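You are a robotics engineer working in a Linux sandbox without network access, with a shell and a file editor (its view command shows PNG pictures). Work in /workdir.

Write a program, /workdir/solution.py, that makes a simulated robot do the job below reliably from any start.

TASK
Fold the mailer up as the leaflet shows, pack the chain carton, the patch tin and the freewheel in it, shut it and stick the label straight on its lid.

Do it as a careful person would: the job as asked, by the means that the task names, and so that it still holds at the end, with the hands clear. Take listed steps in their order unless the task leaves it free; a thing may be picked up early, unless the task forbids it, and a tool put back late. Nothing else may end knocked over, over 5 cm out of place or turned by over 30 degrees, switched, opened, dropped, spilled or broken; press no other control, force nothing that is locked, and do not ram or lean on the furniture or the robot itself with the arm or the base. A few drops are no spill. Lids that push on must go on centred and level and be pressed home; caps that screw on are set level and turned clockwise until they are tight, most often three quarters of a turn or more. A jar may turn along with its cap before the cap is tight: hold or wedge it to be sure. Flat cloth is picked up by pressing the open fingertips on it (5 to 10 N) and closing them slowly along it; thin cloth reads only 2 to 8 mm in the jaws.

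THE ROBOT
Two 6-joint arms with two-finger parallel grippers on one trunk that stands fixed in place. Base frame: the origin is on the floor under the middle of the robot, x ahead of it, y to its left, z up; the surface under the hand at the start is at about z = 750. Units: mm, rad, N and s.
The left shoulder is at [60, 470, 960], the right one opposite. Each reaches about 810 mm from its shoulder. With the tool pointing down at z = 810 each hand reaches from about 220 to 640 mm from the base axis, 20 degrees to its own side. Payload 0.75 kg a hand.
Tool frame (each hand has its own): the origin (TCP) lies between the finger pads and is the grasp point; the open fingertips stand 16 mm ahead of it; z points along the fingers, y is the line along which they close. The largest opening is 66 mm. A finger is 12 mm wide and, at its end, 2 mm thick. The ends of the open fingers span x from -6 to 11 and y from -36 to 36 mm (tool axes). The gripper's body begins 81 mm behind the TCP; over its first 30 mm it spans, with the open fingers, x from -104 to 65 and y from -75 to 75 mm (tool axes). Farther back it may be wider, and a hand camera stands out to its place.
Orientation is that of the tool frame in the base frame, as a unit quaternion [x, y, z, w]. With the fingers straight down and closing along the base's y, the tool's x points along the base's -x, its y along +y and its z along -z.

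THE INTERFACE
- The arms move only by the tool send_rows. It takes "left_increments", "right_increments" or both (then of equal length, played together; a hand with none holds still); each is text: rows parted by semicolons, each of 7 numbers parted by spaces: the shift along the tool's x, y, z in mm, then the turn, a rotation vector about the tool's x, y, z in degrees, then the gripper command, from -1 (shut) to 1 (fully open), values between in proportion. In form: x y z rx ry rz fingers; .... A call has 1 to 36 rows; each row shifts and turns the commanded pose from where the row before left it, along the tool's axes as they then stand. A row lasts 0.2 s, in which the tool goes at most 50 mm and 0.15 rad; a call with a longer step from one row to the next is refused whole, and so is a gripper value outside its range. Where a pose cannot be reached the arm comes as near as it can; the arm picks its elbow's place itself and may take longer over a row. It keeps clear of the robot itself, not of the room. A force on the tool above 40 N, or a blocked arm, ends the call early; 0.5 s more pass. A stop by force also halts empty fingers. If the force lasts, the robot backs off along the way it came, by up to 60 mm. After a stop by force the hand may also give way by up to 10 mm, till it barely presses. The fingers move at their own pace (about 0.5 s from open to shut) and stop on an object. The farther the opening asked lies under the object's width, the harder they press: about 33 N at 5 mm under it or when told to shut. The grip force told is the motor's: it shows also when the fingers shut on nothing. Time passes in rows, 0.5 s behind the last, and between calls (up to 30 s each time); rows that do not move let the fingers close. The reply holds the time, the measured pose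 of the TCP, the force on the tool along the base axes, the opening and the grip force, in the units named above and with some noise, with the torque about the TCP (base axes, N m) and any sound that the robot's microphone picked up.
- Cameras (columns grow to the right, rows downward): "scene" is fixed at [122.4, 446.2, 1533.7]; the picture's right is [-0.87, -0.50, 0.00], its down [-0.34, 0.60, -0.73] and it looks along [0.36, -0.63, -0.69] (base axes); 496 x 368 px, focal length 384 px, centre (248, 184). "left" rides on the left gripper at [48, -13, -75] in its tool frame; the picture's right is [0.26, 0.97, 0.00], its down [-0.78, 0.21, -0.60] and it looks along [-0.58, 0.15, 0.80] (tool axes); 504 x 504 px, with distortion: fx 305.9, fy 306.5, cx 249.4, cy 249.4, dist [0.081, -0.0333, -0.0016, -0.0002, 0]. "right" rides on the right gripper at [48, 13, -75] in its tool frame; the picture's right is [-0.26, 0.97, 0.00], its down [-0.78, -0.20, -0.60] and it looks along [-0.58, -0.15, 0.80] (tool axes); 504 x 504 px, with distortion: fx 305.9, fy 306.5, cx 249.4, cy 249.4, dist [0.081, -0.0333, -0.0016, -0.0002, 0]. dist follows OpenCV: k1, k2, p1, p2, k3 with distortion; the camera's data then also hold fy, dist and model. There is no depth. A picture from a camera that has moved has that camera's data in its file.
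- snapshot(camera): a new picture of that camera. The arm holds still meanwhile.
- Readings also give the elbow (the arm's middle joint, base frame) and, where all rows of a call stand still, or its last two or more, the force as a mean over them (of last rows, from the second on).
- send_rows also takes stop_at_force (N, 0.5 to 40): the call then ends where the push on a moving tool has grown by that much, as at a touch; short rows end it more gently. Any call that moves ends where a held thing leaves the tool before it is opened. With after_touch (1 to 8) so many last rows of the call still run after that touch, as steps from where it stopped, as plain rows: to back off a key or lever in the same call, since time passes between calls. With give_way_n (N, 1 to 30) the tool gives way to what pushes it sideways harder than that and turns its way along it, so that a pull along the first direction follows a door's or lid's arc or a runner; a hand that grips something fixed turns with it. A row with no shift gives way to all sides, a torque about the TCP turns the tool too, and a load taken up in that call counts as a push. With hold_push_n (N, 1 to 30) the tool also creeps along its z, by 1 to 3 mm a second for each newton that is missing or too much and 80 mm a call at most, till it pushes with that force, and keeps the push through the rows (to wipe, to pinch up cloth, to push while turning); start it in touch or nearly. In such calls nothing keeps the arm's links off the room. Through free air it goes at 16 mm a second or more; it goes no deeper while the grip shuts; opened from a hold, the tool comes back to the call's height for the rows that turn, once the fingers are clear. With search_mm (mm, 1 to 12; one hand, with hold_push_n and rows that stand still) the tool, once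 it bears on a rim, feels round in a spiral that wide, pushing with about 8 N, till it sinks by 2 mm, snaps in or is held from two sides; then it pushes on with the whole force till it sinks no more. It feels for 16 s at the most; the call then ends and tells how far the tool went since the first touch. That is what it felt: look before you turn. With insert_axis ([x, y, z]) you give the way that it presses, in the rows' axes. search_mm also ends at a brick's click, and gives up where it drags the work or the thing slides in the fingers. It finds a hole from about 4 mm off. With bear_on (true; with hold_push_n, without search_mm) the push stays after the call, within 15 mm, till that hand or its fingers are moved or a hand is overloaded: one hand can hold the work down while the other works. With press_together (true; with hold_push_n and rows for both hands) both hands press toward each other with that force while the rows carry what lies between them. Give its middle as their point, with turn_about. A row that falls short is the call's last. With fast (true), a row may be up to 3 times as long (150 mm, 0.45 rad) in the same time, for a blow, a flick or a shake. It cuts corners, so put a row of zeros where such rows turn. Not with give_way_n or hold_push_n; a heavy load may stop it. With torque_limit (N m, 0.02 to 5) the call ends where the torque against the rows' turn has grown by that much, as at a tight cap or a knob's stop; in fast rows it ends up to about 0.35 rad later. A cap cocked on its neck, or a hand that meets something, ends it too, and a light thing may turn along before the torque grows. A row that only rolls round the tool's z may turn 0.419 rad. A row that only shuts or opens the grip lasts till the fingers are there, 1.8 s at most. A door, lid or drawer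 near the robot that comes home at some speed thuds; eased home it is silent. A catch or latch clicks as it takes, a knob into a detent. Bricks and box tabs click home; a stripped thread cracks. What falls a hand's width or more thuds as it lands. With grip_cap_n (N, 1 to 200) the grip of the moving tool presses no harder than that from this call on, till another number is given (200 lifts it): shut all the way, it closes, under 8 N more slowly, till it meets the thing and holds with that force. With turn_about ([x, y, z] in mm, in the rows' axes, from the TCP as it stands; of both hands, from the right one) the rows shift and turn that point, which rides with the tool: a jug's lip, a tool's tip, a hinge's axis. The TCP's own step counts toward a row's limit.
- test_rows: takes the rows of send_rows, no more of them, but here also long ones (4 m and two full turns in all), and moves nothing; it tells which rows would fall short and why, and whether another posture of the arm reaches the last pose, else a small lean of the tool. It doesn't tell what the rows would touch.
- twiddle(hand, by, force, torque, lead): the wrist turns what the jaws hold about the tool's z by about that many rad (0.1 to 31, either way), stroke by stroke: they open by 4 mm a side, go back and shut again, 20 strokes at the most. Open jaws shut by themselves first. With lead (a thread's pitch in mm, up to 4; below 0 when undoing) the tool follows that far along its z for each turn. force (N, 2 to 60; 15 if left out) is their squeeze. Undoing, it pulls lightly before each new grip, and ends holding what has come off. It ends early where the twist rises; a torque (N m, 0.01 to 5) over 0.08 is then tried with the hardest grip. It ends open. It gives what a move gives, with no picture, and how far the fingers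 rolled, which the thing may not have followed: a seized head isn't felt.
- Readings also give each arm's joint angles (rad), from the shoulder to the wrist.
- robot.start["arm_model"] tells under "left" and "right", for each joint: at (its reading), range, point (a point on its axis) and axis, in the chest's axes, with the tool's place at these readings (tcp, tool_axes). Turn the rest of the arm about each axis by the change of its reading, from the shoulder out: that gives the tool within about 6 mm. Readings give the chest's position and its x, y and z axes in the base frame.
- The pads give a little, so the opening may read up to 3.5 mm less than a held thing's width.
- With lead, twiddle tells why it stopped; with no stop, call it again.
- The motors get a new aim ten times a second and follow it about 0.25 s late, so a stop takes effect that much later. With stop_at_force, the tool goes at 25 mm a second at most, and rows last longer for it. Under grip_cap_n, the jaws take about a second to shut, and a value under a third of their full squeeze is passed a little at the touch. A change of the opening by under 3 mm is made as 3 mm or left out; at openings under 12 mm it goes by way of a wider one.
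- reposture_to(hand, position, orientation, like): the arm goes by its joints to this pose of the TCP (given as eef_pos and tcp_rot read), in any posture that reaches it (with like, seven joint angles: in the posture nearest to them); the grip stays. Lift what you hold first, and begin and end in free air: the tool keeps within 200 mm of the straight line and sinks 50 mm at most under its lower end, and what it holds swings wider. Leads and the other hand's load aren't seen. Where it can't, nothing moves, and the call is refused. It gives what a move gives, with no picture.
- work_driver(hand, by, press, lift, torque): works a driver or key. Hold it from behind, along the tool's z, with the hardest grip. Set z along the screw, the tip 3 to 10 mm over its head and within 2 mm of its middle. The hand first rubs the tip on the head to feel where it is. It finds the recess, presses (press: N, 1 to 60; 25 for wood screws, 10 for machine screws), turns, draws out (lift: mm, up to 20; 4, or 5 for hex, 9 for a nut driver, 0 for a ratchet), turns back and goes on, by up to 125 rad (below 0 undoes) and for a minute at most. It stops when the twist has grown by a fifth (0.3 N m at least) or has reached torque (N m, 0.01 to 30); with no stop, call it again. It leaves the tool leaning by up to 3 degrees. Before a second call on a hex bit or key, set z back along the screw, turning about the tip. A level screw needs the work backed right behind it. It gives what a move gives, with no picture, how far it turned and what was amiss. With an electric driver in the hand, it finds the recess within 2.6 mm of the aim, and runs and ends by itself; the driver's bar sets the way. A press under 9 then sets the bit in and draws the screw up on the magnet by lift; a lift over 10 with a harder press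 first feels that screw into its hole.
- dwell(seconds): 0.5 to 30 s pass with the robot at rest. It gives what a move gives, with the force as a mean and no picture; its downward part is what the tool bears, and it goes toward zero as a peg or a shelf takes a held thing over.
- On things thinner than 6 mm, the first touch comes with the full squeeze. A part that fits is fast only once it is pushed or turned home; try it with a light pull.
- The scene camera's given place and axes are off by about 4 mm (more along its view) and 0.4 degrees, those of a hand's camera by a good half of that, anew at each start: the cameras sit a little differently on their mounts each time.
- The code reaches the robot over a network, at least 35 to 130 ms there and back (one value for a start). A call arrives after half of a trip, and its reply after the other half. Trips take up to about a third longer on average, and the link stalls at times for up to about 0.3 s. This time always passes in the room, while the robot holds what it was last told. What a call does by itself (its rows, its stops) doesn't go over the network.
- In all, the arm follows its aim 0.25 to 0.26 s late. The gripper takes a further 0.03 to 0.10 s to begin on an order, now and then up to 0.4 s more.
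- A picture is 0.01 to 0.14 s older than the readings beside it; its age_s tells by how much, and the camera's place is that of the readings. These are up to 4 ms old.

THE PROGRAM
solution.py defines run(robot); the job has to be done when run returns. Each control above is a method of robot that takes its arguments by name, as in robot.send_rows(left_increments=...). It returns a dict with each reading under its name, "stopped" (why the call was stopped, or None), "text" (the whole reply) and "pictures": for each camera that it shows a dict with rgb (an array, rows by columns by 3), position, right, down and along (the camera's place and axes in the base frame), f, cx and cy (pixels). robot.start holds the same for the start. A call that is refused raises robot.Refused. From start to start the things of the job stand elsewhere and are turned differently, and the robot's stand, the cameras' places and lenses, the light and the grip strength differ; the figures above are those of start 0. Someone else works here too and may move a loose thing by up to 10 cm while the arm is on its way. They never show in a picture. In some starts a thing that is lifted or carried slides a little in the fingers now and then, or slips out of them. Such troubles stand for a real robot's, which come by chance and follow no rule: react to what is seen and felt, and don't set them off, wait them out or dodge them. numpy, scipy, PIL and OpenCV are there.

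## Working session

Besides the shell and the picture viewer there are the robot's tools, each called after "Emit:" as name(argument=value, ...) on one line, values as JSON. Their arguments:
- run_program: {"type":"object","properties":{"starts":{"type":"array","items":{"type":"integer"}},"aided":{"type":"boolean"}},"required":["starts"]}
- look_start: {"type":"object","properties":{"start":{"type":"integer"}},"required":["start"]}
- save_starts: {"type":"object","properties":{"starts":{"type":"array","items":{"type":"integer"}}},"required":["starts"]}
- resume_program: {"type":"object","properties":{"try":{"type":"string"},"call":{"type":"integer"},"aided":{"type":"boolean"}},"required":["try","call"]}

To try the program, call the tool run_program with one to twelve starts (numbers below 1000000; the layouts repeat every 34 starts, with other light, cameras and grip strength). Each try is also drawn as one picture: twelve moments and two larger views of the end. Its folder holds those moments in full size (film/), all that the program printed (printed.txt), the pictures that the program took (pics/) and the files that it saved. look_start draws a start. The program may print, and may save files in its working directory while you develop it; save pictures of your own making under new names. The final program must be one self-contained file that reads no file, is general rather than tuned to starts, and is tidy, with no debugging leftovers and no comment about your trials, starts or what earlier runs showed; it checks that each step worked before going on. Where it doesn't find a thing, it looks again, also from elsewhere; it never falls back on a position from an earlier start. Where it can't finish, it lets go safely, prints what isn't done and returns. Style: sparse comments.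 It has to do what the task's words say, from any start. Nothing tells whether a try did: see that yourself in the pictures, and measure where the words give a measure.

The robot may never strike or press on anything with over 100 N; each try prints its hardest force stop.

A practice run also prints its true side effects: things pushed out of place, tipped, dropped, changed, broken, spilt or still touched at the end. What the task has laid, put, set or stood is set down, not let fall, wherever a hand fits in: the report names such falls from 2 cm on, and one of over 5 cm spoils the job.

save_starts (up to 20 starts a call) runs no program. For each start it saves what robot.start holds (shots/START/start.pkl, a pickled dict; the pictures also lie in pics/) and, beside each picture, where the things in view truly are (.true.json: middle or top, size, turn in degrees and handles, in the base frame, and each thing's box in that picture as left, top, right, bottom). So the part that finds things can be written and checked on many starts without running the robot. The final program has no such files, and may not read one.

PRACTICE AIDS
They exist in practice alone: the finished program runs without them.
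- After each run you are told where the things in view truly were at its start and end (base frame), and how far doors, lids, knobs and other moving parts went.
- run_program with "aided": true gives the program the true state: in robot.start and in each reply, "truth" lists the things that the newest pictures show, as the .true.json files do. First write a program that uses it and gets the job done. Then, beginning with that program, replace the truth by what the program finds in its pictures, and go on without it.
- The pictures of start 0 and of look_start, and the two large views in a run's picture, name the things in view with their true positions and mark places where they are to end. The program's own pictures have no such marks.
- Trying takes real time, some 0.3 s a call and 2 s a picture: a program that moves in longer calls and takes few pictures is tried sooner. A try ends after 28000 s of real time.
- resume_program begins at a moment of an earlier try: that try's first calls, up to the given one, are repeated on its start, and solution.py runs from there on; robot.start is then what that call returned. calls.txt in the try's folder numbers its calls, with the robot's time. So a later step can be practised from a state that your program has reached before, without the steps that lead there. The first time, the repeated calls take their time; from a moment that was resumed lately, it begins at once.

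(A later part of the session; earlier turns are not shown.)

```bash
cd /workdir && cat src/f_fold.py src/g_lid.py
```

```text
HAND = {-1: 'left', 1: 'right'}
FRONT, BACK = -1, 1
PARK = .35, 0, 1.7, 0, 1.45, .35
FIRST_VIEWS = {
    'left': ((.79, .12, 1.96, .93, 1.02, .01), (.78, .78, .78, .32, 1.78, -.96), (1.14, .32, 1.78, -1.17, .69, -.86), (1.14, .51, 1.28, .17, 1.23, 1.03)),
    'right': ((.03, -.11, 2.16, .83, 1.47, .01), (1.17, .47, 1.31, -.73, 1.7, -.91), (1.18, .59, .99, 0, 1.37, 1.77), (.05, 0, 2.17, 1.24, .71, 1.88))}
CLOSE_VIEWS = ((.15, .33, 2.05, 1.28, .89, 2.06), (.81, .79, .95, .11, 1.36, 2.78), (1.43, .33, 1.72, -.66, .69, 2.82),
               (1.42, .43, 1.68, -.86, 1.61, -.43), (.55, .63, 1.69, 1.15, 1.1, -.43))
STAND_BY = .28, .24, 1.89, .67, 1.34, -1.15


class Folder(Bot):
    """Strokes on the mailer. Side s is 1 for the right and -1 for the left; u counts outwards on that side."""

    def __init__(self, robot):
        super().__init__(robot)
        self.box, self.folds = None, dict.fromkeys(PANELS, 0.0)

    def at(self, s, u, v, z):
        return self.box((s * u, v, z))

    def towards(self, s, u, v, z):
        return self.box.R @ vec(s * u, v, z)

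    def tool(self, s, out, back, roll):
        """Fingers down and closing along u, rolled about the vertical, the wrist leaning outwards and backwards."""
        return self.box.R @ expm(np.radians(vec(-back, s * out, 0))) @ rot(EZ, s * roll) @ frame(-EZ, -EX)

    def finger(self, s, u, v, z, R, opening, which=1):
        """The hand's pose that puts the tip of its outer (1) or inner (-1) finger at a point."""
        across = R[:, 1] * np.sign(R[:, 1] @ self.towards(s, which, 0, 0))
        return self.at(s, u, v, z) - across * opening / 2, R, opening

    def do(self, s, way, speed=5, rest=0, cap=None):
        self.move(speed, rest=rest, options=cap and {'grip_cap_n': cap}, **{HAND[s]: way})

    def reach(self, s, pose, height, avoid=None):
        self.hop(height, avoid, **{HAND[s]: pose})

    def stand_by(self, *sides, height=150):
        self.hop(height, **{HAND[s]: (*self.arms[HAND[s]].true(vec(*STAND_BY))[:2], 66) for s in sides})

    def sense(self, *sides, height=150):
        """Look where the mailer is now and how far its loose parts stand up."""
        loose = {name: self.folds[name] + np.arange(-12, 13, 3) for name in ('back', 'lid', 'flap') if self.folds['back']}
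        loose.update({h + ' outer': np.arange(-6, 71, 4) for h in HANDS if 0 < self.folds[h + ' top'] < 45})
        self.stand_by(*sides, height=height)
        views = [self.look(HAND[s]) for s in sides]
        for reach in (12, 114):
            place, folds, self.score = track(views, self.box, self.folds, loose, reach)
            if self.score > .12:
                self.box, self.folds = place, folds
                return
        raise Failed('the mailer is not to be seen')

    def leaning(self, s, p):
        """Fingers pointing away from the shoulder as far as it takes to reach a point on the table."""
        out = (p - self.arms[HAND[s]].points[0]) * [1, 1, 0]
        tilt = np.interp(np.linalg.norm(out), (540, 620, 700), (12, 28, 47))
        return frame(unit(out) * sind(tilt) - EZ * cosd(tilt), np.cross(EZ, out))

    def from_shoulder(self, s, p):
        return np.linalg.norm(p[..., :2] - self.arms[HAND[s]].points[0, :2], axis=-1)

    def hold(self, s, u, v, height=25, lean=(41, 10, -139)):
        """Press the card to the table with the shut fingers."""
        p = self.at(s, u, v, 5)
        self.reach(s, (p + 12 * EZ, self.tool(s, *lean), 0), height)
        self.do(s, [(p,), (None, None, None, -17 * EZ)], 8)

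    def pry(self, s, u, v, radius, lift, roll, lean):
        """Lift an edge off the table: the outer finger closes on it with a light, steady push and rises."""
        def pose(z, out=0):
            R = self.tool(s, 8.5 + lean * max(z, 0) / lift, 0, roll)
            return self.finger(s, u + out - radius + np.sqrt(radius ** 2 - z ** 2), v, z + level, R, 58)[:2]

        arm, inwards, level = self.arms[HAND[s]], self.towards(s, -1, 0, 0), 0
        self.do(s, [(*pose(8, 8), 58, 0 * EZ), pose(-1, 8), (None, None, None, -4 * EZ)], 6)
        level = max(arm.pose[0][2] - arm.aim[0][2] - 3, 0)
        self.do(s, [(*pose(-1), 0, 4 * inwards - 3 * EZ)], 3, rest=4, cap=4)
        self.note('closed')
        self.do(s, [(None, None, None, 4 * inwards)] + [pose(z) for z in (0, 1, 2, 3, 4, 5.5, 7, 9, *range(11, lift + 1, 3))], 5)
        self.note('pried')

    def stand_up(self, s, u, v, radius, lift, roll, grip):
        """Stand a flat panel upright by its outer edge and pinch it."""
        def beside(z):
            return self.finger(s, u + 8, v, z, self.tool(s, 8.5, 0, roll), 58)

        self.reach(s, beside(12), 80)
        self.pry(s, u, v, radius, lift, roll, 0)
        for attempt in range(3):
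            self.do(s, [(*beside(lift - 3), 0 * EZ)], 8)
            self.pry(s, u, v, radius, lift, roll, 9)
            self.do(s, [(*self.finger(s, u - .58 * radius, v, lift, self.tool(s, 16, 0, roll), 40)[:2], None, 0 * EZ), grip], 4, rest=4)
            self.note('stood')
            if self.arms[HAND[s]].width < 25:
                self.do(s, [(None, None, 9), (None,), (None, None, 0)], rest=4, cap=200)
                if self.arms[HAND[s]].width > 1.2:
                    return
            self.do(s, [(self.at(s, u - 25, v, 75), None, 58), beside(70)], 15)
        raise Failed('the card does not come up')

    def stand_ear(self, s, end, lean):
        self.stand_up(s, 142.5, end * 84, 52, 23, 165, self.on_ear(s, end, 0, 90, self.tool(s, 0, lean, 180)))

    def fold_back_ear(self, s):
        self.hold(-s, 0, 82, 100, (30, 13, -115))
        self.stand_ear(s, BACK, 0)
        self.hold(-s, 47, 20, 25, (32, -1, -119))
        tips = (93, 32, 2), (80, 30, 5), (66, 22, 8), (57, 14, 8), (54, 8, 8)
        way = [self.finger(s, u, 84, z, self.tool(s, out, 0, 180), 36) for u, z, out in tips]
        self.do(s, way + [(None, None, None, -6 * EZ)], 7)
        self.wait(6)
        self.note('pressed')
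        self.do(s, [(*way[3], 0 * EZ), way[2], way[1], self.finger(s, 110, 84, 45, self.tool(s, 0, 0, 180), 66)], 15)
        self.folds[HAND[s] + ' back ear'] = 102

    def on_ear(self, s, end, wall, ear, R, r=26, l=41):
        """The hand's place for a pinch r from the wall's crease and l from the ear's."""
        n = l * sind(ear)
        p = self.at(s, 90 + l * cosd(ear), end * (56.5 + r * cosd(wall) - n * sind(wall)), 1.3 + r * sind(wall) + n * cosd(wall))
        return p + 5 * R[:, 2], R

    def raise_front(self, s):
        """Swing the front wall up by its pinched ear; past halfway a downward push on the ear holds it."""
        way = []
        for wall in range(10, 91, 10):
            R = self.tool(s, 0, np.interp(wall, (0, 45, 60, 90), (-20, 25, 25, 0)), 180)
            up, inwards = np.interp(wall, (10, 25, 40, 60, 90), (2, 1, -2, -8, -10)), np.interp(wall, (10, 40, 60, 90), (1, 4, 3, 0))
            way.append((*self.on_ear(s, FRONT, wall, 90, R), 0, self.towards(s, 0, inwards, up)))
        self.do(s, way, 5)
        self.folds['front'] = 80
        self.note('raise')

    def about_back(self, pose, angle):
        crease, Q = self.at(1, 0, 56.5, 1.3), rot(self.box.R[:, 0], angle)
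        return crease + Q @ (pose[0] - crease), Q @ pose[1]

    def raise_back(self, s):
        """Turn the back wall up by an ear. The wrist has room for some 45 degrees at a time, so it takes a new grip."""
        wall, name = 0, HAND[s] + ' back ear'
        for ear, r in ((76, 39), (76, 37), (88, 33)):
            R = rot(self.towards(s, 0, s, 0), 90 - ear) @ self.tool(s, 0, 15 + wall, 180)
            p, R = grip = self.about_back((self.on_ear(s, BACK, 0, ear, R, r, 39)[0], R), wall)
            inwards = self.towards(s, -1, 0, 0) * 39 * sind(self.folds[name] - ear) / 2
            if not wall:
                self.reach(s, (p + inwards - 25 * R[:, 2], R, 44), 80)
            self.do(s, [(p + inwards, R, 44, 0 * EZ), (p, None, 0)], 8, rest=4)
            self.note('pinched')
            self.do(s, [(*self.about_back(grip, a), 0, -3 * EZ) for a in np.linspace(0, 47, 7)[1:]], 5, rest=1)
            self.note('turned')
            if ear < 80:
                self.wait(8)
                self.do(s, [(*self.about_back(grip, 35), 0, 0 * EZ), (None, None, 44)], 8, rest=2)
                wall = self.folds['back'] = (wall + 34) / 2
                self.folds[name] = 84
                self.note('free')
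        R = self.about_back(grip, np.interp(self.box.origin[0], (325, 350), (34, 47)))[1]
        self.do(s, [(self.about_back(grip, 91 - wall)[0], R, None, -16 * EZ)], 4, rest=2)
        self.note('stop')
        firm = (*self.arms[HAND[s]].aim, None, -18 * EZ)
        self.do(s, [(*self.about_back(self.arms[HAND[s]].pose, -5), None, -8 * EZ)], rest=2)
        self.folds['back'] = 86
        self.note('eased')
        return firm

    def unfold_front_ear(self, s):
        way = [(*self.on_ear(s, FRONT, 90, ear, self.tool(s, 0, 0, ear + 90)), 0, -9 * max(sind(ear), 0) * EZ)
               for ear in range(75, -46, -15)]
        self.do(s, way, 8)
        self.wait(2)
        self.do(s, [(None, None, 50)], rest=2)
        self.folds.update({'front': 48, HAND[s] + ' front ear': -5})

    def overfold_front(self, s, top, seconds):
        def tip(wall):
            if wall < 90:
                return self.at(s, -9, -56.5 - 63 * cosd(wall) - np.interp(wall, (55, 90), (16, 3)), 63 * sind(wall) - 26)
            return self.at(s, -9, -56.5 - 43 * cosd(wall) - 3 * sind(wall), 1.3 + 43 * sind(wall) - 3 * cosd(wall))

        start = self.folds['front']
        self.reach(s, (tip(start) + self.towards(s, 0, -14, 0), self.tool(s, 31, 12, -89), 0), 100)
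        self.do(s, [(tip(a), None, None, self.towards(s, 0, sind(a), cosd(a)) * a / 30) for a in np.linspace(start, top, 9)], 6)
        self.wait(seconds)
        self.note('over')
        self.do(s, [(tip(a), None, None, 0 * EZ) for a in np.linspace(top, 70, 6)[1:]], 10)
        self.folds['front'] = 88

    def fold_front_ear(self, s, top=163, seconds=10):
        name, wall = HAND[s] + ' front ear', self.folds['front']
        start = self.folds[name]
        poses = [self.on_ear(s, FRONT, w, ear, self.tool(s, 0, 0, ear - 90), 38, 38)
                 for w, ear in zip(np.r_[wall, [89] * 11], np.linspace(start, top, 12))]
        self.reach(s, (*poses[0], 36), 90)
        self.do(s, [(None, None, 0)], rest=3)
        self.do(s, poses[1:], 8)
        self.wait(seconds)
        self.note('ear over')
        self.do(s, poses[-2:6:-1] + [(None, None, 36)], 12, rest=1)
        self.folds[name] = 92

    def lift_side(self, s):
        """Kink a side so that its edge stays off the table, then get a finger under it and swing it up."""
        def tip(angle, r, out, back=0):
            return self.finger(s, 93.3 + r * cosd(angle), -15, r * sind(angle), self.tool(s, out, back, 0), 58)

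        self.reach(s, tip(5, 139, 8.5), 80)
        self.pry(s, 224.3, -15, 66, 38, 0, 0)
        self.do(s, [(*tip(15, 136, 10), 0 * EZ), tip(6, 138, 24), tip(0, 134, 28)], 7, cap=200)
        self.note('side')
        way = [tip(*x) for x in ((0, 123, 28), (10, 122, 30), (25, 120, 32), (45, 112, 32), (52, 85, 32, -5),
                                 (60, 60, 30, -12), (80, 58, 22, -21), (99, 58, 16, -24))]
        self.do(s, way, 5)
        self.note('side')
        self.wait(4)
        self.do(s, way[-2:-5:-1] + [tip(42, 145, 34), (self.at(s, 195, -20, 150), None, 66)], 12)
        self.folds.update({HAND[s] + ' outer': 48, HAND[s] + ' top': 3, HAND[s] + ' inner': 5})

    def inner_finger(self, s, tips):
        return [self.finger(s, u, -2, z, self.tool(s, out, -12, 180), w, -1) for u, z, out, w in tips]

    def upright_side(self, s):
        way = self.inner_finger(s, [(u, z, 10, 56) for u, z in ((218, 50), (194, 70), (168, 93), (141, 106), (116, 104), (104, 90))])
        self.reach(s, way[0], 150)
        self.do(s, way[1:], 7)
        self.note('upright')

    def curl_side(self, s, angles):
        """Bend the wall's top over, pushing close to its crease, or the weaker crease beyond would give instead."""
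        way = [(*self.inner_finger(s, [(93.3 - 17 * sind(a), 64.3 + 17 * cosd(a), 12, 56)])[0], self.towards(s, -cosd(a), 0, -sind(a)) * 7)
               for a in angles]
        self.do(s, way, 3)
        self.note('curl')

    def roll_side(self, s):
        self.clicks = 0
        way = self.inner_finger(s, [(71, 52, 10, 56), (63, 40, 6, 54), (62, 28, 3, 50), (66, 18, 0, 40)])
        self.do(s, [(*way[0], -4 * EZ), (*way[1], 0 * EZ)], 4)
        self.wait(6)
        self.note('curl')
        self.do(s, way[2:], 6)
        self.do(s, [(self.at(s, u, -4, z), None, w) for u, z, w in ((84, 17, 30), (85, 18, 22), (87, 19, 14))], 1.2, rest=2)
        self.note('squeezed')

    def click_tabs(self, s):
        """Pinch the rolled wall at its foot and slide down to start the tabs, then press them home from above."""
        R = self.tool(s, 0, -12, 180)
        for attempt in range(3):
            for z in (14, 10):
                self.do(s, [(None, None, 24, 0 * EZ), (None,), (self.at(s, 88, -4, z), R), (None, None, 0)], rest=5)
                self.note('low')
            self.do(s, [(None, None, None, -36 * EZ)], rest=3)
            self.note('push')
            self.do(s, [(None, None, None, 0 * EZ), (None, None, 24), (None,), (self.at(s, 89, -4, 80),), (None, None, 0), (None,), (None,)], 12)
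            self.do(s, [(self.at(s, 88, -4, 68),), (None, None, None, -32 * EZ)], 4, rest=2)
            self.note('push')
            self.do(s, [(None, None, None, 0 * EZ), (self.at(s, 89, -4, 80),), (None, None, 24), (None,)], 12)
            if self.clicks > 1:
                self.folds.update({HAND[s] + ' outer': 90, HAND[s] + ' top': 86, HAND[s] + ' inner': 94, HAND[s] + ' back ear': 90})
                return
        raise Failed('the tabs do not click')

    def hold_side(self, s, push=8, height=150):
        self.reach(s, (self.at(s, 90, -30, 80), self.tool(s, 0, -15, 180), 30), height)
        self.do(s, [(self.at(s, 90, -20, 38),), (None, None, 0), (None,), (None,), (None,), (None, None, None, -push * EZ)], 12)

    def free_side(self, s):
        self.do(s, [(None, None, None, 0 * EZ), (None, None, 30), (None,), (self.at(s, 90, -32, 85),)], 12)

    def wait(self, seconds):
        self.update(self.robot.dwell(seconds=seconds))

    def note(self, tag):
        pass


class Closer(Folder):
    def on_panel(self, s, panel, u, v, n, folds):
        """A point n off a panel's inside, given on the flat blank, and the panel's axes."""
        t, R = panel_frames(self.box, {**self.folds, **folds})[panel]
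        return t + R @ vec(s * u, v, CARD / 2 + n), R

    def side_grip(self, s, panel, u, v, flip, folds, n=0):
        p, R = self.on_panel(s, panel, u, v, n, folds)
        return p, R @ frame(-s * EX, s * flip * EZ)

    def on_flap(self, s, **folds):
        return self.side_grip(s, 'flap', 66, 264, -1, folds)

    def pinch(self, s, grip, opening):
        p, R = grip
        self.reach(s, (p - 90 * R[:, 2], R, opening), 150)
        self.do(s, [(p - 25 * R[:, 2],)], 20)
        self.do(s, [(p,), (None, None, 0)], 10, rest=4)
        self.note('pinch')

    def let_go(self, s, opening):
        p, R = self.arms[HAND[s]].aim
        self.do(s, [(None, None, opening, 0 * EZ), (None,), (None,), (p - 25 * R[:, 2],)], 10)
        self.do(s, [(p - 90 * R[:, 2],)], 25)

    def stages(self, **folds):
        count = int(max(abs(a - self.folds[name]) for name, a in folds.items()) / 8) + 1
        stages = [{name: self.folds[name] + (a - self.folds[name]) * (i + 1) / count for name, a in folds.items()} for i in range(count)]
        self.folds.update(folds)
        return stages

    def guide_flap(self, s, **folds):
        self.do(s, [self.on_flap(s, **x) for x in self.stages(**folds)], 10, rest=1)
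        self.note('guide')

    def bend_lid_back(self):
        def grip(**folds):
            return self.side_grip(-1, 'lid', 120, 190, 1, folds)

        self.pinch(-1, grip(), 40)
        self.do(-1, [grip(**x) for x in self.stages(lid=-62)], 10)
        self.wait(6)
        self.do(-1, [grip(**x) for x in self.stages(lid=-30)], 10)
        self.let_go(-1, 30)

    def behind_wing(self, s, angle, **folds):
        """The front finger's tip is on the outside of the wing."""
        u, n = 82 + 40 * cosd(angle) + 2 * sind(angle), 40 * sind(angle) - 2 * cosd(angle)
        R = self.side_grip(s, 'lid', 0, 0, 1, {'lid': -3})[1]
        return self.on_panel(s, 'lid', u, 187, n, folds)[0] - s * R[:, 1] * 31, R, 62

    def turn_wing(self, s, top):
        p, R, opening = self.behind_wing(s, -28)
        self.reach(s, (p - 60 * R[:, 2], R, opening), 150)
        self.do(s, [(p,)] + [self.behind_wing(s, a) for a in np.linspace(-10, top, 10)], 8, rest=1)
        self.note('wing')

    def crease_wing(self, s):
        self.turn_wing(s, 125)
        self.do(s, [(*self.side_grip(s, 'lid', 45, 187, 1, {}, n), w) for n, w in ((7, 38), (6, 16))], 4, rest=3)
        self.note('wing')
        self.wait(12)
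        self.do(s, [self.behind_wing(s, 125), self.behind_wing(s, 95)], 10)
        self.let_go(s, 62)
        self.folds[HAND[s] + ' wing'] = 90

    def enter_wings(self):
        self.turn_wing(1, 100)
        self.folds['right wing'] = 100
        stages = self.stages(lid=36, flap=80)
        self.move(5, rest=1, left=[self.on_flap(-1, **x) for x in stages], right=[self.behind_wing(1, 100, **x) for x in stages])
        self.note('wings in')
        self.let_go(1, 62)
        self.folds['right wing'] = 89

    def astride(self, **folds):
        """One fingertip on the lid and one on the flap, so that closing them bends the flap in."""
        a, b = (self.on_panel(1, panel, -12, v, -CARD / 2, folds)[0] for panel, v in (('lid', 195), ('flap', 266)))
        return (a + b) / 2, frame(np.cross(self.box.R[:, 0], b - a), b - a), np.linalg.norm(b - a)

    def on_lid(self, **folds):
        R = self.tool(1, 0, -8, 90)
        return self.on_panel(1, 'lid', -12, 195, -CARD / 2, folds)[0] + R[:, 1] * 30, R, 60

    def tuck(self):
        self.guide_flap(-1, lid=50, flap=98)
        p, R, opening = self.astride(flap=92)
        self.reach(1, (p - 50 * R[:, 2], R, 66), 200)
        self.do(1, [(p,), (None, None, opening)], 8, rest=2)
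        self.note('astride')
        self.let_go(-1, 9)
        self.note('free')
        self.reach(-1, (self.at(-1, 130, 90, 50), self.tool(-1, 36, 16, 94), 0), 100)
        self.do(-1, [(self.at(-1, 12, 90, 47),)], 20)
        self.do(-1, [(self.at(-1, 12, 64, 47), None, None, self.towards(1, 0, -3, 0))], 5, rest=1)
        self.note('free')
        self.do(1, [(*self.astride(**x), self.towards(1, 0, 3, 0)) for x in self.stages(lid=51, flap=120)], 3, rest=3)
        self.note('tuck')
        self.do(1, [self.astride(**x) for x in self.stages(lid=68)], 4, rest=1)
        self.note('tuck')
        self.folds['lid'] = 78
        self.do(1, [(*self.on_lid(), -3 * EZ)], 4, rest=1)
        self.note('tuck')
        self.do(1, [self.on_lid(**x) for x in self.stages(lid=90, flap=90)] + [(None, None, None, -12 * EZ)], 5, rest=2)
        self.note('shut')
        self.do(-1, [(self.at(-1, 30, 90, 60), None, None, 0 * EZ)], 12)
        self.wait(5)
        self.do(1, [(None, None, None, 0 * EZ), self.on_lid(lid=50)], 10)
```

```bash
cd /workdir && cat src/h_pack.py src/i_label.py
```

```text
# size; place in the mailer as u, v, z and turn; the grip's offset, height, width and lean
Item = namedtuple('Item', 'size spot grip')
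ITEMS = {
    'patch tin': Item((70, 40, 17), (-32, 4, 0, 90), (0, 2, 40, 12)),
    'freewheel': Item((68, 68, 17), (40, 4, 0, 90), (25, 2, 17, 17)),
    'chain carton': Item((100, 52, 18), (0, -2, 17, 0), (0, 4, 52, 18))}
ITEM_VIEWS = (.58, .18, 1.7, .63, .52, 2.74), (.78, .49, 1.06, .15, 1.89, .42), (.24, .12, 1.47, .46, 1.97, .35)
EASY_REACH = 545
BLANK_POINTS = np.vstack([MARKS, np.argwhere(PANEL_MAP[::20, ::20].T >= 0) * 20 - 310])


def footprint(name, place):
    half = np.array(ITEMS[name].size[:2]) / 2
    points = grid(*(np.linspace(-h, h, 9) for h in half)).reshape(-1, 2)
    if name == 'freewheel':
        points *= np.minimum(1, half[0] / (np.linalg.norm(points, axis=1, keepdims=True) + 1e-9))
    return place.flat(points, 0)


def clearance(name, place, obstacles):
    """How far a thing is from the nearest of some (points, margin)."""
    half, round_off = np.array(ITEMS[name].size[:2]) / 2, 34 * (name == 'freewheel')
    return min(np.linalg.norm(np.maximum(np.abs(place.local(points)[:, :2]) - half + round_off, 0), axis=1).min() - round_off - margin
               for points, margin in obstacles)


class Packer(Closer):
    def __init__(self, robot):
        super().__init__(robot)
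        self.items, self.packed, self.left_edge = {}, [], None

    def survey(self):
        """Find the things that still lie on the table."""
        self.stand_by(-1, height=190)
        views, wanted = [], [name for name in ITEMS if name not in self.packed]
        for q in ITEM_VIEWS + FIRST_VIEWS['left']:
            self.swing(left=[q])
            views.append(self.look('left'))
            if len(views) >= len(ITEM_VIEWS):
                found = {name: max((find_pattern(v, name, ITEMS[name].size[2], Place(440, 130, 0), 300) for v in views), key=lambda f: f[0])
                         for name in wanted}
                self.items = {name: place for name, (score, place) in found.items() if score > .7}
                if len(self.items) == len(wanted):
                    break
        return views

    def obstacles(self):
        return np.vstack([outline_points(self.box, self.folds), TRUNK_EDGE])

    def neighbours(self, name):
        return [(footprint(other, place), 22) for other, place in self.items.items() if other != name]

    def free_place(self, name, obstacles, on_the_way=None):
        """A place in easy reach and off the obstacles. With obstacles on the way, it is one that the thing can slide to."""
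        now, best = self.items[name], (-np.inf, None)
        for x, y in grid(np.arange(300, 610, 8), np.arange(60, 380, 8)).reshape(-1, 2):
            out = vec(x, y) - self.arms['left'].points[0, :2]
            radial = np.arctan2(out[1], out[0])
            for yaw in now.xyt[2:] if on_the_way else (0, np.pi / 2, radial):
                place = Place(x, y, yaw)
                points = footprint(name, place)
                reach = EASY_REACH + 45 * (1 if name == 'freewheel' else max(np.cos(2 * (yaw - radial)), 0))
                if np.linalg.norm(out) > reach or points[:, 0].min() < 275 or points[:, 1].max() > min(self.left_edge - 9, 320):
                    continue
                score = np.clip(clearance(name, place, obstacles), -8 if on_the_way else -99, 3) + points[:, 1].min() / 40 + x / 200
                score -= np.linalg.norm(place.origin - now.origin) / (25 if on_the_way else 400)
                if on_the_way and score > best[0]:
                    score += 3 * min(0, *(clearance(name, Place(*xyt), on_the_way) for xyt in np.linspace(now.xyt, place.xyt, 6)[1:]))
                best = max(best, (score, place), key=lambda b: b[0])
        return best[1]

    def slide(self, name, goal):
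        """Draw a thing nearer with the shut fingers on its top."""
        now = self.items[name]
        grip = unit(goal.origin - now.origin) * (17 if name == 'freewheel' else 8) + ITEMS[name].size[2] * EZ
        a, b = now.origin + grip, goal.origin + grip
        self.reach(-1, (a + 25 * EZ, self.leaning(-1, a), 0), 70, self.obstacles())
        self.do(-1, [(a,), (None, None, None, -7 * EZ)], 8)
        self.do(-1, [(p, self.leaning(-1, p)) for p in np.linspace(a, b, 5)[1:]], 10, rest=1)
        self.note('slid')
        self.do(-1, [(None, None, None, 0 * EZ), (b + 40 * EZ,)], 15)
        self.items[name] = goal

    def item_grip(self, name, place, flip, z=0):
        offset, height, _, lean = ITEMS[name].grip
        return place((0, offset, z + height)), place.R @ rot(EY, -lean) @ frame(-EZ, flip * EY)

    def choose_grip(self, name, goal, z):
        """The turns of the thing's and the goal's frames, and the hand's way round, that take the least joint motion."""
        arm, options = self.arms['left'], []
        turns = np.radians(np.arange(0, 360, 30 if name == 'freewheel' else 180))
        for flip in (1, -1):
            ends = []
            for place, level, tried in ((self.items[name], 0, turns), (goal, z, turns[:1] if z else turns)):
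                ends.append([])
                for turn in tried:
                    p, R = self.item_grip(name, Place(*(place.xyt + [0, 0, turn])), flip, level)
                    q = [arm.posture(p + h * EZ, R) for h in (0, 100)]
                    room = min(gap(x, R, self.obstacles()) for x in (p, p + 35 * EZ, p - 70 * R[:, 2]))
                    if q[0] is not None and q[1] is not None and room > 12:
                        ends[-1].append((turn, q[0]))
            options += [(np.abs(q0 - q1).sum() + 3 * abs(q0[3]) + abs(q1[3]), a, b, flip) for a, q0 in ends[0] for b, q1 in ends[1]]
        return min(options)[1:] if options else None

    def take(self, name, turn, flip):
        """Pick a thing up after a close look; False if it is not where it was seen or does not come along."""
        arm, top, width = self.arms['left'], ITEMS[name].size[2], ITEMS[name].grip[2]
        place = Place(*(self.items[name].xyt + [0, 0, turn]))
        p, R = self.item_grip(name, place, flip)
        self.reach(-1, (p - 70 * R[:, 2], R, 66), 110, self.obstacles())
        score, seen = find_pattern(self.look('left'), name, top, place, 30)
        if score < .7:
            return False
        change = (seen.xyt[2] - place.xyt[2] + np.pi / 2) % np.pi - np.pi / 2
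        if abs(change) > .3:
            return False
        p, R = self.item_grip(name, Place(*seen.xyt[:2], place.xyt[2] + change), flip)
        self.go(15, left=[(p + 30 * EZ, R, min(width + 20, 66))])
        self.do(-1, [(p + 6 * EZ,), (p,), (None, None, None, -3 * EZ), (None, None, 0, 0 * EZ)], 8, rest=5)
        self.note('gripped')
        if not self.holds(name) or arm.width > width + 5:
            self.do(-1, [(None, None, 66), (None,), (None,), (p + 40 * EZ,)], 10)
            return False
        self.do(-1, [(p + 15 * EZ,)], 8, rest=2)
        return self.holds(name)

    def holds(self, name):
        return self.arms['left'].width > ITEMS[name].grip[2] - 11

    def put(self, name, p, rise):
        held = self.holds(name)
        if held:
            self.do(-1, [(p + 8 * EZ,), (p,), (None, None, None, -3 * EZ)], 8, rest=1)
            self.note('down')
            held = self.holds(name)
            self.do(-1, [(None, None, ITEMS[name].grip[2] + 8, 0 * EZ), (None,), (None,), (p + rise * EZ,)], 15)
        return held

    def park(self, name, goal):
        grip = self.choose_grip(name, goal, 0)
        if not grip or not self.take(name, grip[0], grip[2]):
            return False
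        p, R = self.item_grip(name, Place(*(goal.xyt + [0, 0, grip[1]])), grip[2])
        self.reach(-1, (p + 32 * EZ, R, 0), 32, self.obstacles())
        return self.put(name, p, 40)

    def clear_table(self, spot):
        """Take the things out of the room that the folding needs."""
        flat = [(self.box.flat(BLANK_POINTS, 0), 6)]
        needed = flat + [(spot.flat(BLANK_POINTS, 0), 12), (spot.flat(vec((-150, 84), (-150, -84), (-232, 0)), 0), 24)]
        for attempt in range(10):
            missing = [name for name in ITEMS if name not in self.items]
            if missing:
                raise Failed('the %s is not to be seen' % missing[0])
            in_the_way = [name for name, place in self.items.items() if clearance(name, place, needed) < -4]
            if not in_the_way:
                return
            name = min(in_the_way, key=lambda n: self.from_shoulder(-1, self.items[n].origin))
            goal = self.free_place(name, needed + self.neighbours(name))
            if clearance(name, goal, needed + self.neighbours(name)) < -3:
                name = min((n for n in ITEMS if n != name), key=lambda n: footprint(n, self.items[n])[:, 1].min() + 999 * (n in in_the_way))
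                goal = self.free_place(name, needed + self.neighbours(name))
            others = self.neighbours(name)
            if not self.choose_grip(name, goal, 0):
                self.slide(name, self.free_place(name, needed + others, flat + others))
            elif self.park(name, goal) and in_the_way != [name]:
                self.items[name] = goal
                continue
            self.survey()
        raise Failed('the table is not cleared')

    def pack(self, name):
        u, v, z, turn = ITEMS[name].spot
        goal = Place(*self.box((u, v, 0))[:2], self.box.xyt[2] + np.radians(turn))
        grip = self.choose_grip(name, goal, z + CARD)
        if not grip:
            others = self.neighbours(name) + [(self.box.flat(grid(*[np.linspace(-1, 1, 12)] * 2).reshape(-1, 2) * [94, 58], 0), 40)]
            self.slide(name, self.free_place(name, others, others))
            return False
        if not self.take(name, grip[0], grip[2]):
            return False
        p, R = self.item_grip(name, goal, grip[2], z + CARD)
        beside = self.at(-1, 235, -20, 35)
        self.reach(-1, (beside, R, 0), 35, self.obstacles())
        self.go(20, left=[(self.at(-1, 190, -15, 85),), (p + (82 - z) * EZ,)])
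        self.note('over')
        done = self.put(name, p, 82 - z)
        self.do(-1, [(self.at(-1, 190, -30, 100),)], 25)
        return done


FEEDER, LID = 75, 63.5
LABEL_VIEWS = (.22, -.39, 2.1, -.27, .7, 2.87), (.79, -.07, 1.43, .26, 1.9, 1.43)
# A pinch on the label's free end: the fingertips' place on the label, and the fingers' angle to its length
Pinch = namedtuple('Pinch', 'along across slant', defaults=(-33, 0, 0))


def label_grip(place, pinch, pitch, x, z):
    return place((pinch.along + x, pinch.across, z)), place.R @ rot(EY, pitch) @ rot(EZ, pinch.slant) @ frame(EX, EZ)


def peeling(place, pinch, pitch):
    way = [label_grip(place, pinch, pitch, x, FEEDER + z) for x, z in ((0, 2), (4, 21), (18, 45), (30, 85))]
    return [(way[0][0] - 40 * way[0][1][:, 2], way[0][1])] + way


def laying(goal, pinch, pitch):
    """The label's far end touches first, and the hand comes down round it."""
    r = 42.5 - pinch.along
    return [label_grip(goal, pinch, pitch, r - (r - slack) * cosd(a), LID + (r - slack) * sind(a))
            for a, slack in ((pitch + 5, 0), (30, 1), (18, 2), (4, 1))]


class Labeller(Packer):
    def find_label(self):
        """The label's place on the feeder; its x axis points away from the free end."""
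        self.stand_by(1, height=190)
        for q in LABEL_VIEWS:
            self.swing(right=[q])
            score, place = find_pattern(self.look('right'), 'label', FEEDER, Place(450, -470, 0), 240)
            if score > .9:
                return place
        raise Failed('the label is not to be seen')

    def awkwardness(self, way):
        """How badly a way suits the right arm: its wrist should be neither straight nor upside down."""
        if min(gap(p, R, TRUNK_EDGE) for p, R in way) < 10:
            return np.inf
        postures = [self.arms['right'].posture(p, R) for p, R in (way[0], way[-1])]
        if any(q is None for q in postures):
            return np.inf
        q = np.array(postures)
        return 100 * (max(.45 - q[:, 4].min(), 0) + max(np.abs(q[:, [3, 5]]).max() - 2.3, 0) + max(np.ptp(q, axis=0).max() - .8, 0))

    def best_pitch(self, way, place, pinch):
        return min((self.awkwardness(way(place, pinch, pitch)) + abs(pitch - 35), pitch) for pitch in range(25, 61, 5))

    def label_goal(self):
        return Place(*self.at(1, 20, 1, 0)[:2], self.box.xyt[2] + np.pi / 2)

    def peel_label(self):
        place, options = self.find_label(), []
        for pinch in (Pinch(slant=a) for a in range(-50, 51, 10)):
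            cost, pitch = self.best_pitch(peeling, place, pinch)
            options.append((cost + self.best_pitch(laying, self.label_goal(), pinch)[0] + abs(pinch.slant - 10) / 3, pinch, pitch))
        cost, pinch, pitch = min(options)
        if cost == np.inf:
            raise Failed('the label is out of reach')
        self.note('grip %s' % (min(options),))
        way = peeling(place, pinch, pitch)
        self.reach(1, (*way[0], 30), 160)
        score, seen = find_pattern(self.look('right'), 'label', FEEDER, place, 24)
        self.note('close %.2f %s' % (score, (seen.xyt - place.xyt) * [1, 1, 57.3]))
        self.do(1, way[1:2], 8, rest=1)
        self.do(1, [(None, None, 0)], rest=4)
        self.note('pinch')
        self.do(1, way[2:], 5, rest=1)
        return pinch

    def held_label(self, pinch):
        """Show the label to the other hand's camera, to see how it really lies in the fingers; None if it doesn't."""
        goal = self.label_goal()
        self.reach(1, (*label_grip(goal, pinch, 30, 0, 150), 0), 160)
        tip, R = self.arms['right'].pose
        self.reach(-1, (*self.aim_camera('left', tip + goal.R @ vec(30, 0, -20), goal.R @ vec(-.15, -.45, -.88), 200, goal.R @ vec(0, 1, 0)), 66), 200)
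        view, found = self.look('left'), []
        for sag in range(-4, 17, 2):
            axes = R @ (rot(EY, -sag) @ rot(EZ, pinch.slant) @ frame(EX, EZ)).T
            found.append(find_in_plane(view, 'label', (tip - axes @ vec(pinch.along, pinch.across, 0), axes), 24))
        score, (origin, axes) = max(found, key=lambda f: f[0])
        self.note('held %.2f %s' % (score, np.argmax([f[0] for f in found])))
        if score > .9:
            return Pinch(*((tip - origin) @ axes)[:2], np.degrees(np.arcsin(R[:, 2] @ axes[:, 1])))

    def lay_label(self, pinch):
        goal = self.label_goal()
        way = laying(goal, pinch, self.best_pitch(laying, goal, pinch)[1])
        self.go(15, right=[(way[0][0] + 10 * EZ, way[0][1])])
        self.do(1, way, 3, rest=1)
        self.note('laid')
        self.reach(-1, (self.at(1, 20, 22, 80), self.tool(-1, 40, 12, 94), 0), 120)
        self.do(-1, [(self.at(1, 20, 22, LID),), (None, None, None, -9 * EZ)], 8, rest=1)
        p = self.arms['right'].aim[0]
        self.do(1, [(None, None, 12), (None,), (None,), (p + self.towards(1, 0, -18, 1),), (p + self.towards(1, 0, -40, 12),)], 4, rest=2)
        self.note('out')
        self.do(-1, [(None, None, None, 0 * EZ), (self.at(1, 20, 22, 76),)], 10)
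        self.stand_by(1)

    def press_label(self):
        way = []
        for u, v in grid((-2, 20, 42), (36, 12, -12, -36)).reshape(-1, 2):
            over = self.at(1, u, v, LID + 10),
            way += [over, (self.at(1, u, v, LID),), (None, None, None, -6 * EZ), (None,), (None, None, None, 0 * EZ), over]
        self.do(-1, way, 8)
```

```bash
cd /workdir && cat src/j_job.py dev/dbg.py dev/mk.py dev/e48.py dev/dry.py dev/e47.py
```

```text
class Job(Labeller):
    def gauge(self, views, guess, reach, turn):
        """Measure the flat blank from several postures, and with it how the arms' readings are off."""
        shots, place = [], None
        for h, postures in views.items():
            for q in postures:
                self.swing(**{h: [q]})
                found = measure_blank(self.look(h), *((place, 75, 14) if place else (guess, reach, turn)))
                if found:
                    shots.append(found[0])
                    place = place or found[1]
            self.swing(**{h: [PARK]})
        if min(sum(view.arm is arm for view, _, _ in shots) for arm in self.arms.values()) < 2:
            raise Failed('the flat mailer is not to be seen')
        self.box, self.misfit = calibrate(shots, place)
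        for arm in self.arms.values():
            arm.settle()

    def find_blank(self, guess):
        for q in FIRST_VIEWS['right'][1::-1] + FIRST_VIEWS['right'][2:]:
            self.swing(right=[q])
            found = measure_blank(self.look('right'), guess, 120, 30)
            if found:
                self.box = locate(found[0])
                return
        raise Failed('the flat mailer is not to be seen')

    def slide_mailer(self, spot, left, right, tool, height):
        """Slide the mailer to a spot with a fingertip of each hand on these points of it."""
        miss = spot.xyt - self.box.xyt
        miss[:2] += 4 * unit(miss[:2])
        places = [Place(*(self.box.xyt + miss * f)) for f in np.linspace(0, 1, 6)]
        ways = {HAND[s]: [(at(p), tool(s, at(p))) for at in places] for s, p in ((-1, left), (1, right))}
        self.hop(height, **{h: (way[0][0] + 20 * EZ, way[0][1], 0) for h, way in ways.items()})
        self.move(10, **{h: [way[0], (None, None, None, -7 * EZ)] for h, way in ways.items()})
        self.move(10, 3, 1, **{h: way[1:] for h, way in ways.items()})
        self.go(25, **{h: [(None, None, None, 0 * EZ), (way[-1][0] + 60 * EZ,)] for h, way in ways.items()})
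        self.box = spot

    def draw_blank(self, spot):
        for attempt in range(5):
            miss = spot.xyt - self.box.xyt
            if -4 < miss[0] < 7 and abs(miss[1]) < 9 and abs(miss[2]) < np.radians(2.5):
                return
            left = min(vec((-120, 85, 4), (-190, 0, 4), (-120, -85, 4)),
                       key=lambda p: self.from_shoulder(-1, self.box(p)) + 3 * max(290 - self.box(p)[0], 0) - p[1] / 2)
            self.swing(left=[PARK], right=[PARK])
            self.slide_mailer(spot, left, vec(115, 85, 4), self.leaning, 110)
            self.go(25, **{h: [(arm.aim[0] + 30 * EZ, None, 66)] for h, arm in self.arms.items()})
            self.swing(left=[PARK], right=[PARK])
            self.find_blank(spot)
            self.note('drawn')
        raise Failed('the flat mailer does not slide into place')

    def prepare(self):
        self.swing(left=[PARK], right=[PARK])
        self.gauge(dict(reversed(FIRST_VIEWS.items())), Place(340, -150, -np.pi / 2), 160, 50)
        back, self.left_edge = table_room(self.survey())
        self.spot = Place(min(back - 298, 365), -25, -np.pi / 2)
        self.note('room %d %d' % (back, self.left_edge))
        self.clear_table(self.spot)
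        self.swing(left=[PARK])
        self.draw_blank(self.spot)
        self.swing(right=[PARK])
        self.gauge({h: CLOSE_VIEWS + (STAND_BY,) for h in HANDS}, self.box, 60, 12)
        self.note('gauged')

    def fold_ends(self):
        for s in (1, -1):
            self.fold_back_ear(s)
            self.sense(1, -1, height=100)
        self.hold(1, 20, -76, 100, (35, 12, -112))
        self.stand_ear(-1, FRONT, -20)
        self.hold(1, 30, -25, 25, (35, 10, -125))
        self.raise_front(-1)
        self.unfold_front_ear(-1)
        self.stand_by(-1, height=120)
        self.hold(1, 32, 24, 25, (25, 8, -112))
        self.sense(-1)
        self.overfold_front(-1, 156, 15)
        self.sense(-1, height=120)
        self.hold(1, 66, 23, 25, (31, 7, -82))
        self.fold_front_ear(-1)
        self.sense(1, -1, height=120)
        self.hold(-1, 66, 23, 120, (31, 7, -82))
        self.fold_front_ear(1)
        self.sense(1, height=120)

    def fold_sides(self):
        self.lift_side(1)
        self.sense(1, -1)
        self.hold(1, 45, 4, 150, (15, -15, 177))
        firm = self.raise_back(-1)
        self.do(1, [(None, None, None, 0 * EZ), (self.at(1, 52, -4, 50),), (self.at(1, 100, -20, 135),)], 15)
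        self.sense(1)
        self.upright_side(1)
        self.do(-1, [firm], rest=2)
        self.curl_side(1, (-12, 15, 35, 55))
        self.do(-1, [(*self.about_back(firm, -2), None, -12 * EZ)], rest=1)
        self.curl_side(1, (75, 95))
        self.roll_side(1)
        self.click_tabs(1)
        self.folds['back'] = 90
        self.hold_side(1, 8, 80)
        self.do(-1, [(None, None, None, 0 * EZ), (None, None, 30)], rest=3)
        p, R = self.arms['left'].aim
        self.do(-1, [(p - 50 * R[:, 2],), (self.at(-1, 130, -25, 100),)], 15)
        self.sense(-1)
        self.lift_side(-1)
        self.sense(-1)
        self.upright_side(-1)
        self.curl_side(-1, (-12, 15, 35, 55, 75, 95))
        self.roll_side(-1)
        self.click_tabs(-1)
        self.sense(-1)
        self.bend_lid_back()
        self.free_side(1)
        self.sense(1, -1)

    def pack_all(self):
        self.survey()
        for name in ITEMS:
            for attempt in range(5):
                if name in self.items and self.pack(name):
                    break
                self.survey()
            else:
                raise Failed('the %s is not packed' % name)
            self.packed.append(name)
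            del self.items[name]
            self.sense(1, -1)

    def shut(self):
        self.pinch(1, self.on_flap(1), 40)
        self.guide_flap(1, lid=8, flap=50)
        self.sense(-1)
        self.crease_wing(-1)
        self.sense(-1)
        self.pinch(-1, self.on_flap(-1), 24)
        self.let_go(1, 24)
        self.sense(1)
        self.enter_wings()
        self.tuck()
        self.sense(1, -1)

    def label(self):
        if self.box.origin[0] < 355:
            self.slide_mailer(Place(375, -25, -np.pi / 2), vec(-55, 10, LID), vec(55, 10, LID), lambda s, p: self.tool(s, 35, 10, -130), 120)
            self.sense(1, -1)
        pinch = self.held_label(self.peel_label())
        if not pinch:
            raise Failed('the label is not in the fingers')
        self.lay_label(pinch)
        self.press_label()
        self.sense(1, -1)


import pickle, base64, copy, re
CHECK=False
np.set_printoptions(suppress=True, precision=1, linewidth=220)
RESUME=None
import builtins
NOTES=[]
def print(*a,**k):
    t=' '.join(map(str,a)); NOTES.append(t)
    if DRY or t.startswith(('FAILED','END','!!')): builtins.print(t[:300])
DRY=False; QUIET=(); PEEK=()
def pk(v): return ('P',v.xyt) if isinstance(v,Place) else {k:pk(x) for k,x in v.items()} if isinstance(v,dict) else v
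def unpk(v): return Place(*v[1]) if isinstance(v,tuple) and len(v)==2 and isinstance(v[0],str) and v[0]=='P' else {k:unpk(x) for k,x in v.items()} if isinstance(v,dict) else v
class Log:
    def __init__(s, robot):
        s.r=robot; s.start=robot.start; s.Refused=robot.Refused; s.T={}; s.n=0; s.states={}; s.b=None; s.V={}; s.log=[]
        if RESUME: s.n=RESUME['n']; s.start=RESUME['start']; s.T=RESUME['T']
        s.see(robot.start); s.log.append((s.n,'start',{},robot.start))
    def see(s,r):
        for t in r.get('truth',[]): s.T[t['name']]=t
        s.fresh={t['name'] for t in r.get('truth',[])}
    def __getattr__(s, n):
        def f(**k):
            if n=='send_rows' and CHECK:
                t=s.r.test_rows(**{a:v for a,v in k.items() if a.endswith('increments')})['text']; s.n+=1
                if 'every row' not in t: print('!!',s.n+1,re.sub(r'(row \d+), [\d, ]*',r'\1.. ',t)[:170])
            r=getattr(s.r,n)(**k); s.n+=1; s.log.append((s.n,n,k,r if n=='snapshot' else {a:v for a,v in r.items() if a!='pictures'})); s.see(r); s.keep(); return r
        return f
    def keep(s):
        if s.b: s.states[s.n]=copy.deepcopy(dict(arms={h:vars(a) for h,a in s.b.arms.items()},V=s.V,T=s.T,mem={k:pk(v) for k,v in vars(s.b).items() if k not in ('robot','reply','arms','views')}))
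    def save(s):
        st=dict(s.start); st['pictures']={c:{k:v for k,v in p.items() if k!='rgb'} for c,p in st['pictures'].items()}
        open('notes.txt','w').write('\n'.join(NOTES)+'\n')
        pickle.dump(s.log,open('log.pkl','wb')); pickle.dump((st,s.states),open('states.pkl','wb'))
    def place(s):
        m=s.T['mailer']; return Place(m['centre'][0],m['centre'][1],np.radians(m['yaw']))
    def angles(s):
        ab=lambda n:''.join(w[0] for w in n.split()[1:]).upper()
        m=s.T['mailer']
        return '[%d %d %d y%d t%d] '%(*m['centre'],m['yaw'],m['tilt'])+' '.join('%s%d'%(ab(n),round(t['now'])) for n,t in sorted(s.T.items()) if 'now' in t and abs(t['now'])>1.5 and n in s.fresh)
def side(b,s='right'):
    T=b.robot.T; a=[T['mailer %s %s'%(s,x)]['now'] for x in ('outer wall','wall top','inner wall')]; c=np.cumsum(a)
    print('   tab u%.1f z%.1f'%(93.3+cosd(c)@[63,6.8,64.3],1.3+sind(c)@[63,6.8,64.3]))
def say(b,place,tag='',hands=HANDS):
    o='%d %s'%(b.robot.n,tag)
    for h in hands:
        a=b.arms[h]; o+=' %s %s e%s F%s w%.0f'%(h[0],place.local(a.pose[0]),(a.pose[0]-a.aim[0])@place.R,np.round(a.force@place.R).astype(int),a.width)
    print(o,b.robot.angles() if 'mailer' in b.robot.T else '',' '.join(l[:70] for l in b.reply['text'].split('\n') if not l.startswith(('left','right','chest','clock'))))
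def guarded(f):
    def run(robot):
        raw=robot.start; robot=Log(robot); b=robot.b=Dev(robot)
        if RESUME:
            for h,a in b.arms.items(): vars(a).update({k:v for k,v in RESUME['arms'][h].items() if k!='eye'})
            robot.V=RESUME['V']; vars(b).update(unpk(RESUME.get('mem',{})))
            if 'left_eef_pos' in raw: b.update(raw)
        try: f(b,robot,robot.V)
        except Failed as e:
            import traceback; print('FAILED',robot.n,e,[f.name for f in traceback.extract_tb(e.__traceback__)][2:5])
        finally: print('END',robot.n,b.reply['clock'],robot.angles() if 'mailer' in robot.T else ''); robot.save()
    return run
NAMES={n:('mailer '+{'front':'front wall','back':'back wall','lid':'lid','flap':'tuck flap'}.get(n,n.replace('outer','outer wall').replace('inner','inner wall').replace('top','wall top').replace('wing','lid wing'))) for n in PANELS if n!='base'}
AB={n:''.join(w[0] for w in n.split()).upper() if ' ' in n else {'front':'F','back':'B','lid':'LID','flap':'FLAP'}.get(n) for n in PANELS}
AB.update({h+' '+e+' ear':h[0].upper()+e[0].upper() for h in HANDS for e in ('front','back')})
class Dev(Job):
    last='left'
    def note(s,tag,hands=None):
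        s.robot.keep()
        if not DRY and (tag not in QUIET):
            if tag in PEEK: s.look(s.last)
            say(s,s.box,tag,[h for h in HANDS if h==s.last] if hands is None else hands)
            if tag in ('squeezed','low','push') and 'mailer' in s.robot.T: side(s,s.last)
    def do(s,side,*a,**k):
        s.last=HAND[side]; Folder.do(s,side,*a,**k)
    def roll_side(s,x):
        if DRY: s.folds.update({HAND[x]+' '+n:0 for n in ('outer','top','inner')})
        Job.roll_side(s,x)
        if DRY: s.clicks=2
    def gauge(s,*a):
        Job.gauge(s,*a)
        if 'mailer' in s.robot.T:
            s.robot.V['d']=s.box.xyt-s.robot.place().xyt; print('cal',s.robot.V['d']*[1,1,57.3],np.abs(s.misfit).max(1))
    def survey(s):
        v=Job.survey(s); print(s.robot.n,'survey',{n[:5]:(*p.xyt[:2].astype(int).tolist(),int(p.xyt[2]*57.3)) for n,p in s.items.items()}); return v
    def sense(s,*sides,**k):
        if DRY: return s.stand_by(*sides,**k)
        prior=s.box.xyt,dict(s.folds); s.score=0
        try: Job.sense(s,*sides,**k)
        finally:
            s.robot.V.setdefault('senses',[]).append((s.robot.n,len(sides),*prior))
            o=''
            if 'mailer' in s.robot.T:
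                s.look('scene'); e=(s.box.xyt-here(s).xyt)*[1,1,57.3]
                o='err %s '%e+' '.join('%s%+d'%(AB[n],s.folds[n]-s.robot.T[t]['now']) for n,t in NAMES.items() if t in s.robot.fresh and abs(s.folds[n]-s.robot.T[t]['now'])>5)
            s.note('== t%d s%.2f %s |'%(s.reply['clock'],s.score,o),[])
def here(b):
    t=b.robot.place().xyt; return Place(*(t+b.robot.V.get('d',0)))
def item(b,n):
    t=b.robot.T[n]; return Place(*t['centre'][:2],np.radians(t['yaw']))
def inbox(b):
    for n in ITEMS:
        t=b.robot.T[n]; print('  ',n,b.box.local(vec(*t['centre'])),t['yaw']+90,t['tilt'],n in b.robot.fresh)
TRAY={'front':90,'back':90,**{h+' '+n:a for h in HANDS for n,a in (('outer',90),('top',86),('inner',94),('front ear',90),('back ear',90))}}
import sys,glob,pickle,base64,py_compile,zlib
# mk.py exp.py [run call]
s=''.join(open(f).read() for f in sorted(glob.glob('/workdir/src/*.py')))+open('/workdir/dev/dbg.py').read()
if len(sys.argv)>2:
    run=glob.glob('/workdir/runs/'+(sys.argv[2] if '_' in sys.argv[2] else '%03d_*'%int(sys.argv[2])))[0]; n=int(sys.argv[3])
    st,states=pickle.load(open(run+'/states.pkl','rb'))
    R=dict(states[n],n=n,start=st)
    s=s.replace('RESUME=None','import zlib\nRESUME=pickle.loads(zlib.decompress(base64.b64decode(%r)))'%base64.b64encode(zlib.compress(pickle.dumps(R))))
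    print(run.split('/')[-1],n)
s+=open(sys.argv[1]).read()
open('/workdir/solution.py','w').write(s); py_compile.compile('/workdir/solution.py',doraise=True)
QUIET=()
@guarded
def run(b,robot,V):
    b.prepare()
    b.fold_ends()
    b.fold_sides()
    b.pack_all()
    b.shut()
    b.label()
# kinematic dry run of solution.py: reach, slab, table and hand-hand clearance
import sys,io,contextlib,traceback
g={}; exec(open('/workdir/dev/geo.py').read(),g)
s={'__name__':'sol'}; exec(compile(open('/workdir/solution.py').read(),'/workdir/solution.py','exec'),s); np=s['np']
seen={}
def play(self,paths,options=None):
    where=[f.lineno for f in traceback.extract_stack() if f.filename.endswith('solution.py') and f.name not in ('move','go','swing','hop','do','reach')][-1]
    stack=[f.name for f in traceback.extract_stack()]; where=(where,[f.lineno for f in traceback.extract_stack() if f.name=='run'][-1])
    for i in range(max(map(len,paths.values()))):
        for h,p in paths.items():
            a=self.arms[h]; q,a.opening,a.push=p[min(i,len(p)-1)]; a.goal=a.q=q.copy(); a.width=max(a.opening,2.6)
        o=g['clear'](getattr(self,'box',None) or g['Place'](2000,0,0),self.folds,**{h:(*a.pose,a.opening) for h,a in self.arms.items()})
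        for k,d in o.items():
            if (k[1]=='table' or k[1] in g['PANELS']) and ((k[0][2]=='f' and (k[1]=='table' or 'reach' not in stack or k[0][0] not in [h[0] for h in paths] or i<9)) or d>(1 if k[0][2]=='f' else 6)): continue
            if ':' in k[1] and d>12: continue
            seen.setdefault(where,{})[k]=min(d,seen.get(where,{}).get(k,99))
    return None
s['Bot'].play=play; s['DRY']=s['Place'](float(sys.argv[2]),float(sys.argv[3]),np.radians(float(sys.argv[4]) if len(sys.argv)>4 else -90)) if len(sys.argv)>3 else True; s['Log'].save=lambda self:None
S=g['start'](int(sys.argv[1]) if len(sys.argv)>1 else 19)
import json,glob
for f in glob.glob('/workdir/shots/%d/pics/*scene.true.json'%(int(sys.argv[1]) if len(sys.argv)>1 else 19)):
    t=json.load(open(f)); TR=t if isinstance(t,list) else [v for v in t.values() if isinstance(v,list)][0]
if not s['RESUME']: S['truth']=TR
class Fake:
    start=dict(S); Refused=Exception
    def __getattr__(self,n): return lambda **k: dict(S)
if s['RESUME']: Fake.start={'pictures':{}}; s['RESUME']['start']['pictures']=S['pictures']
s['Bot'].update=lambda self,r:None
buf=io.StringIO()
try:
  with contextlib.redirect_stdout(buf): s['run'](Fake())
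except Exception as e: print('EXC',repr(e),traceback.extract_tb(e.__traceback__)[-1][1:3])
for l in buf.getvalue().split('\n'):
    if 'FAILED' in l or 'DRY' in l: print(l)
L=open('/workdir/solution.py').read().split('\n')
done=set()
for w,o in seen.items():
  key=g['fmt'](dict(sorted(o.items(),key=lambda x:x[1])[:3]))
  if key not in done: done.add(key); print('DRY',L[w[1]-1].strip()[:28],'|',L[w[0]-1].strip()[:34],'->',g['fmt'](dict(sorted(o.items(),key=lambda x:x[1])[:3])))
@guarded
def run(b,robot,V):
    b.box=DRY; b.arms['left'].goal=vec(*PARK); b.arms['right'].goal=vec(*PARK)
    b.fold_ends()
    b.fold_sides()
    b.shut()
```

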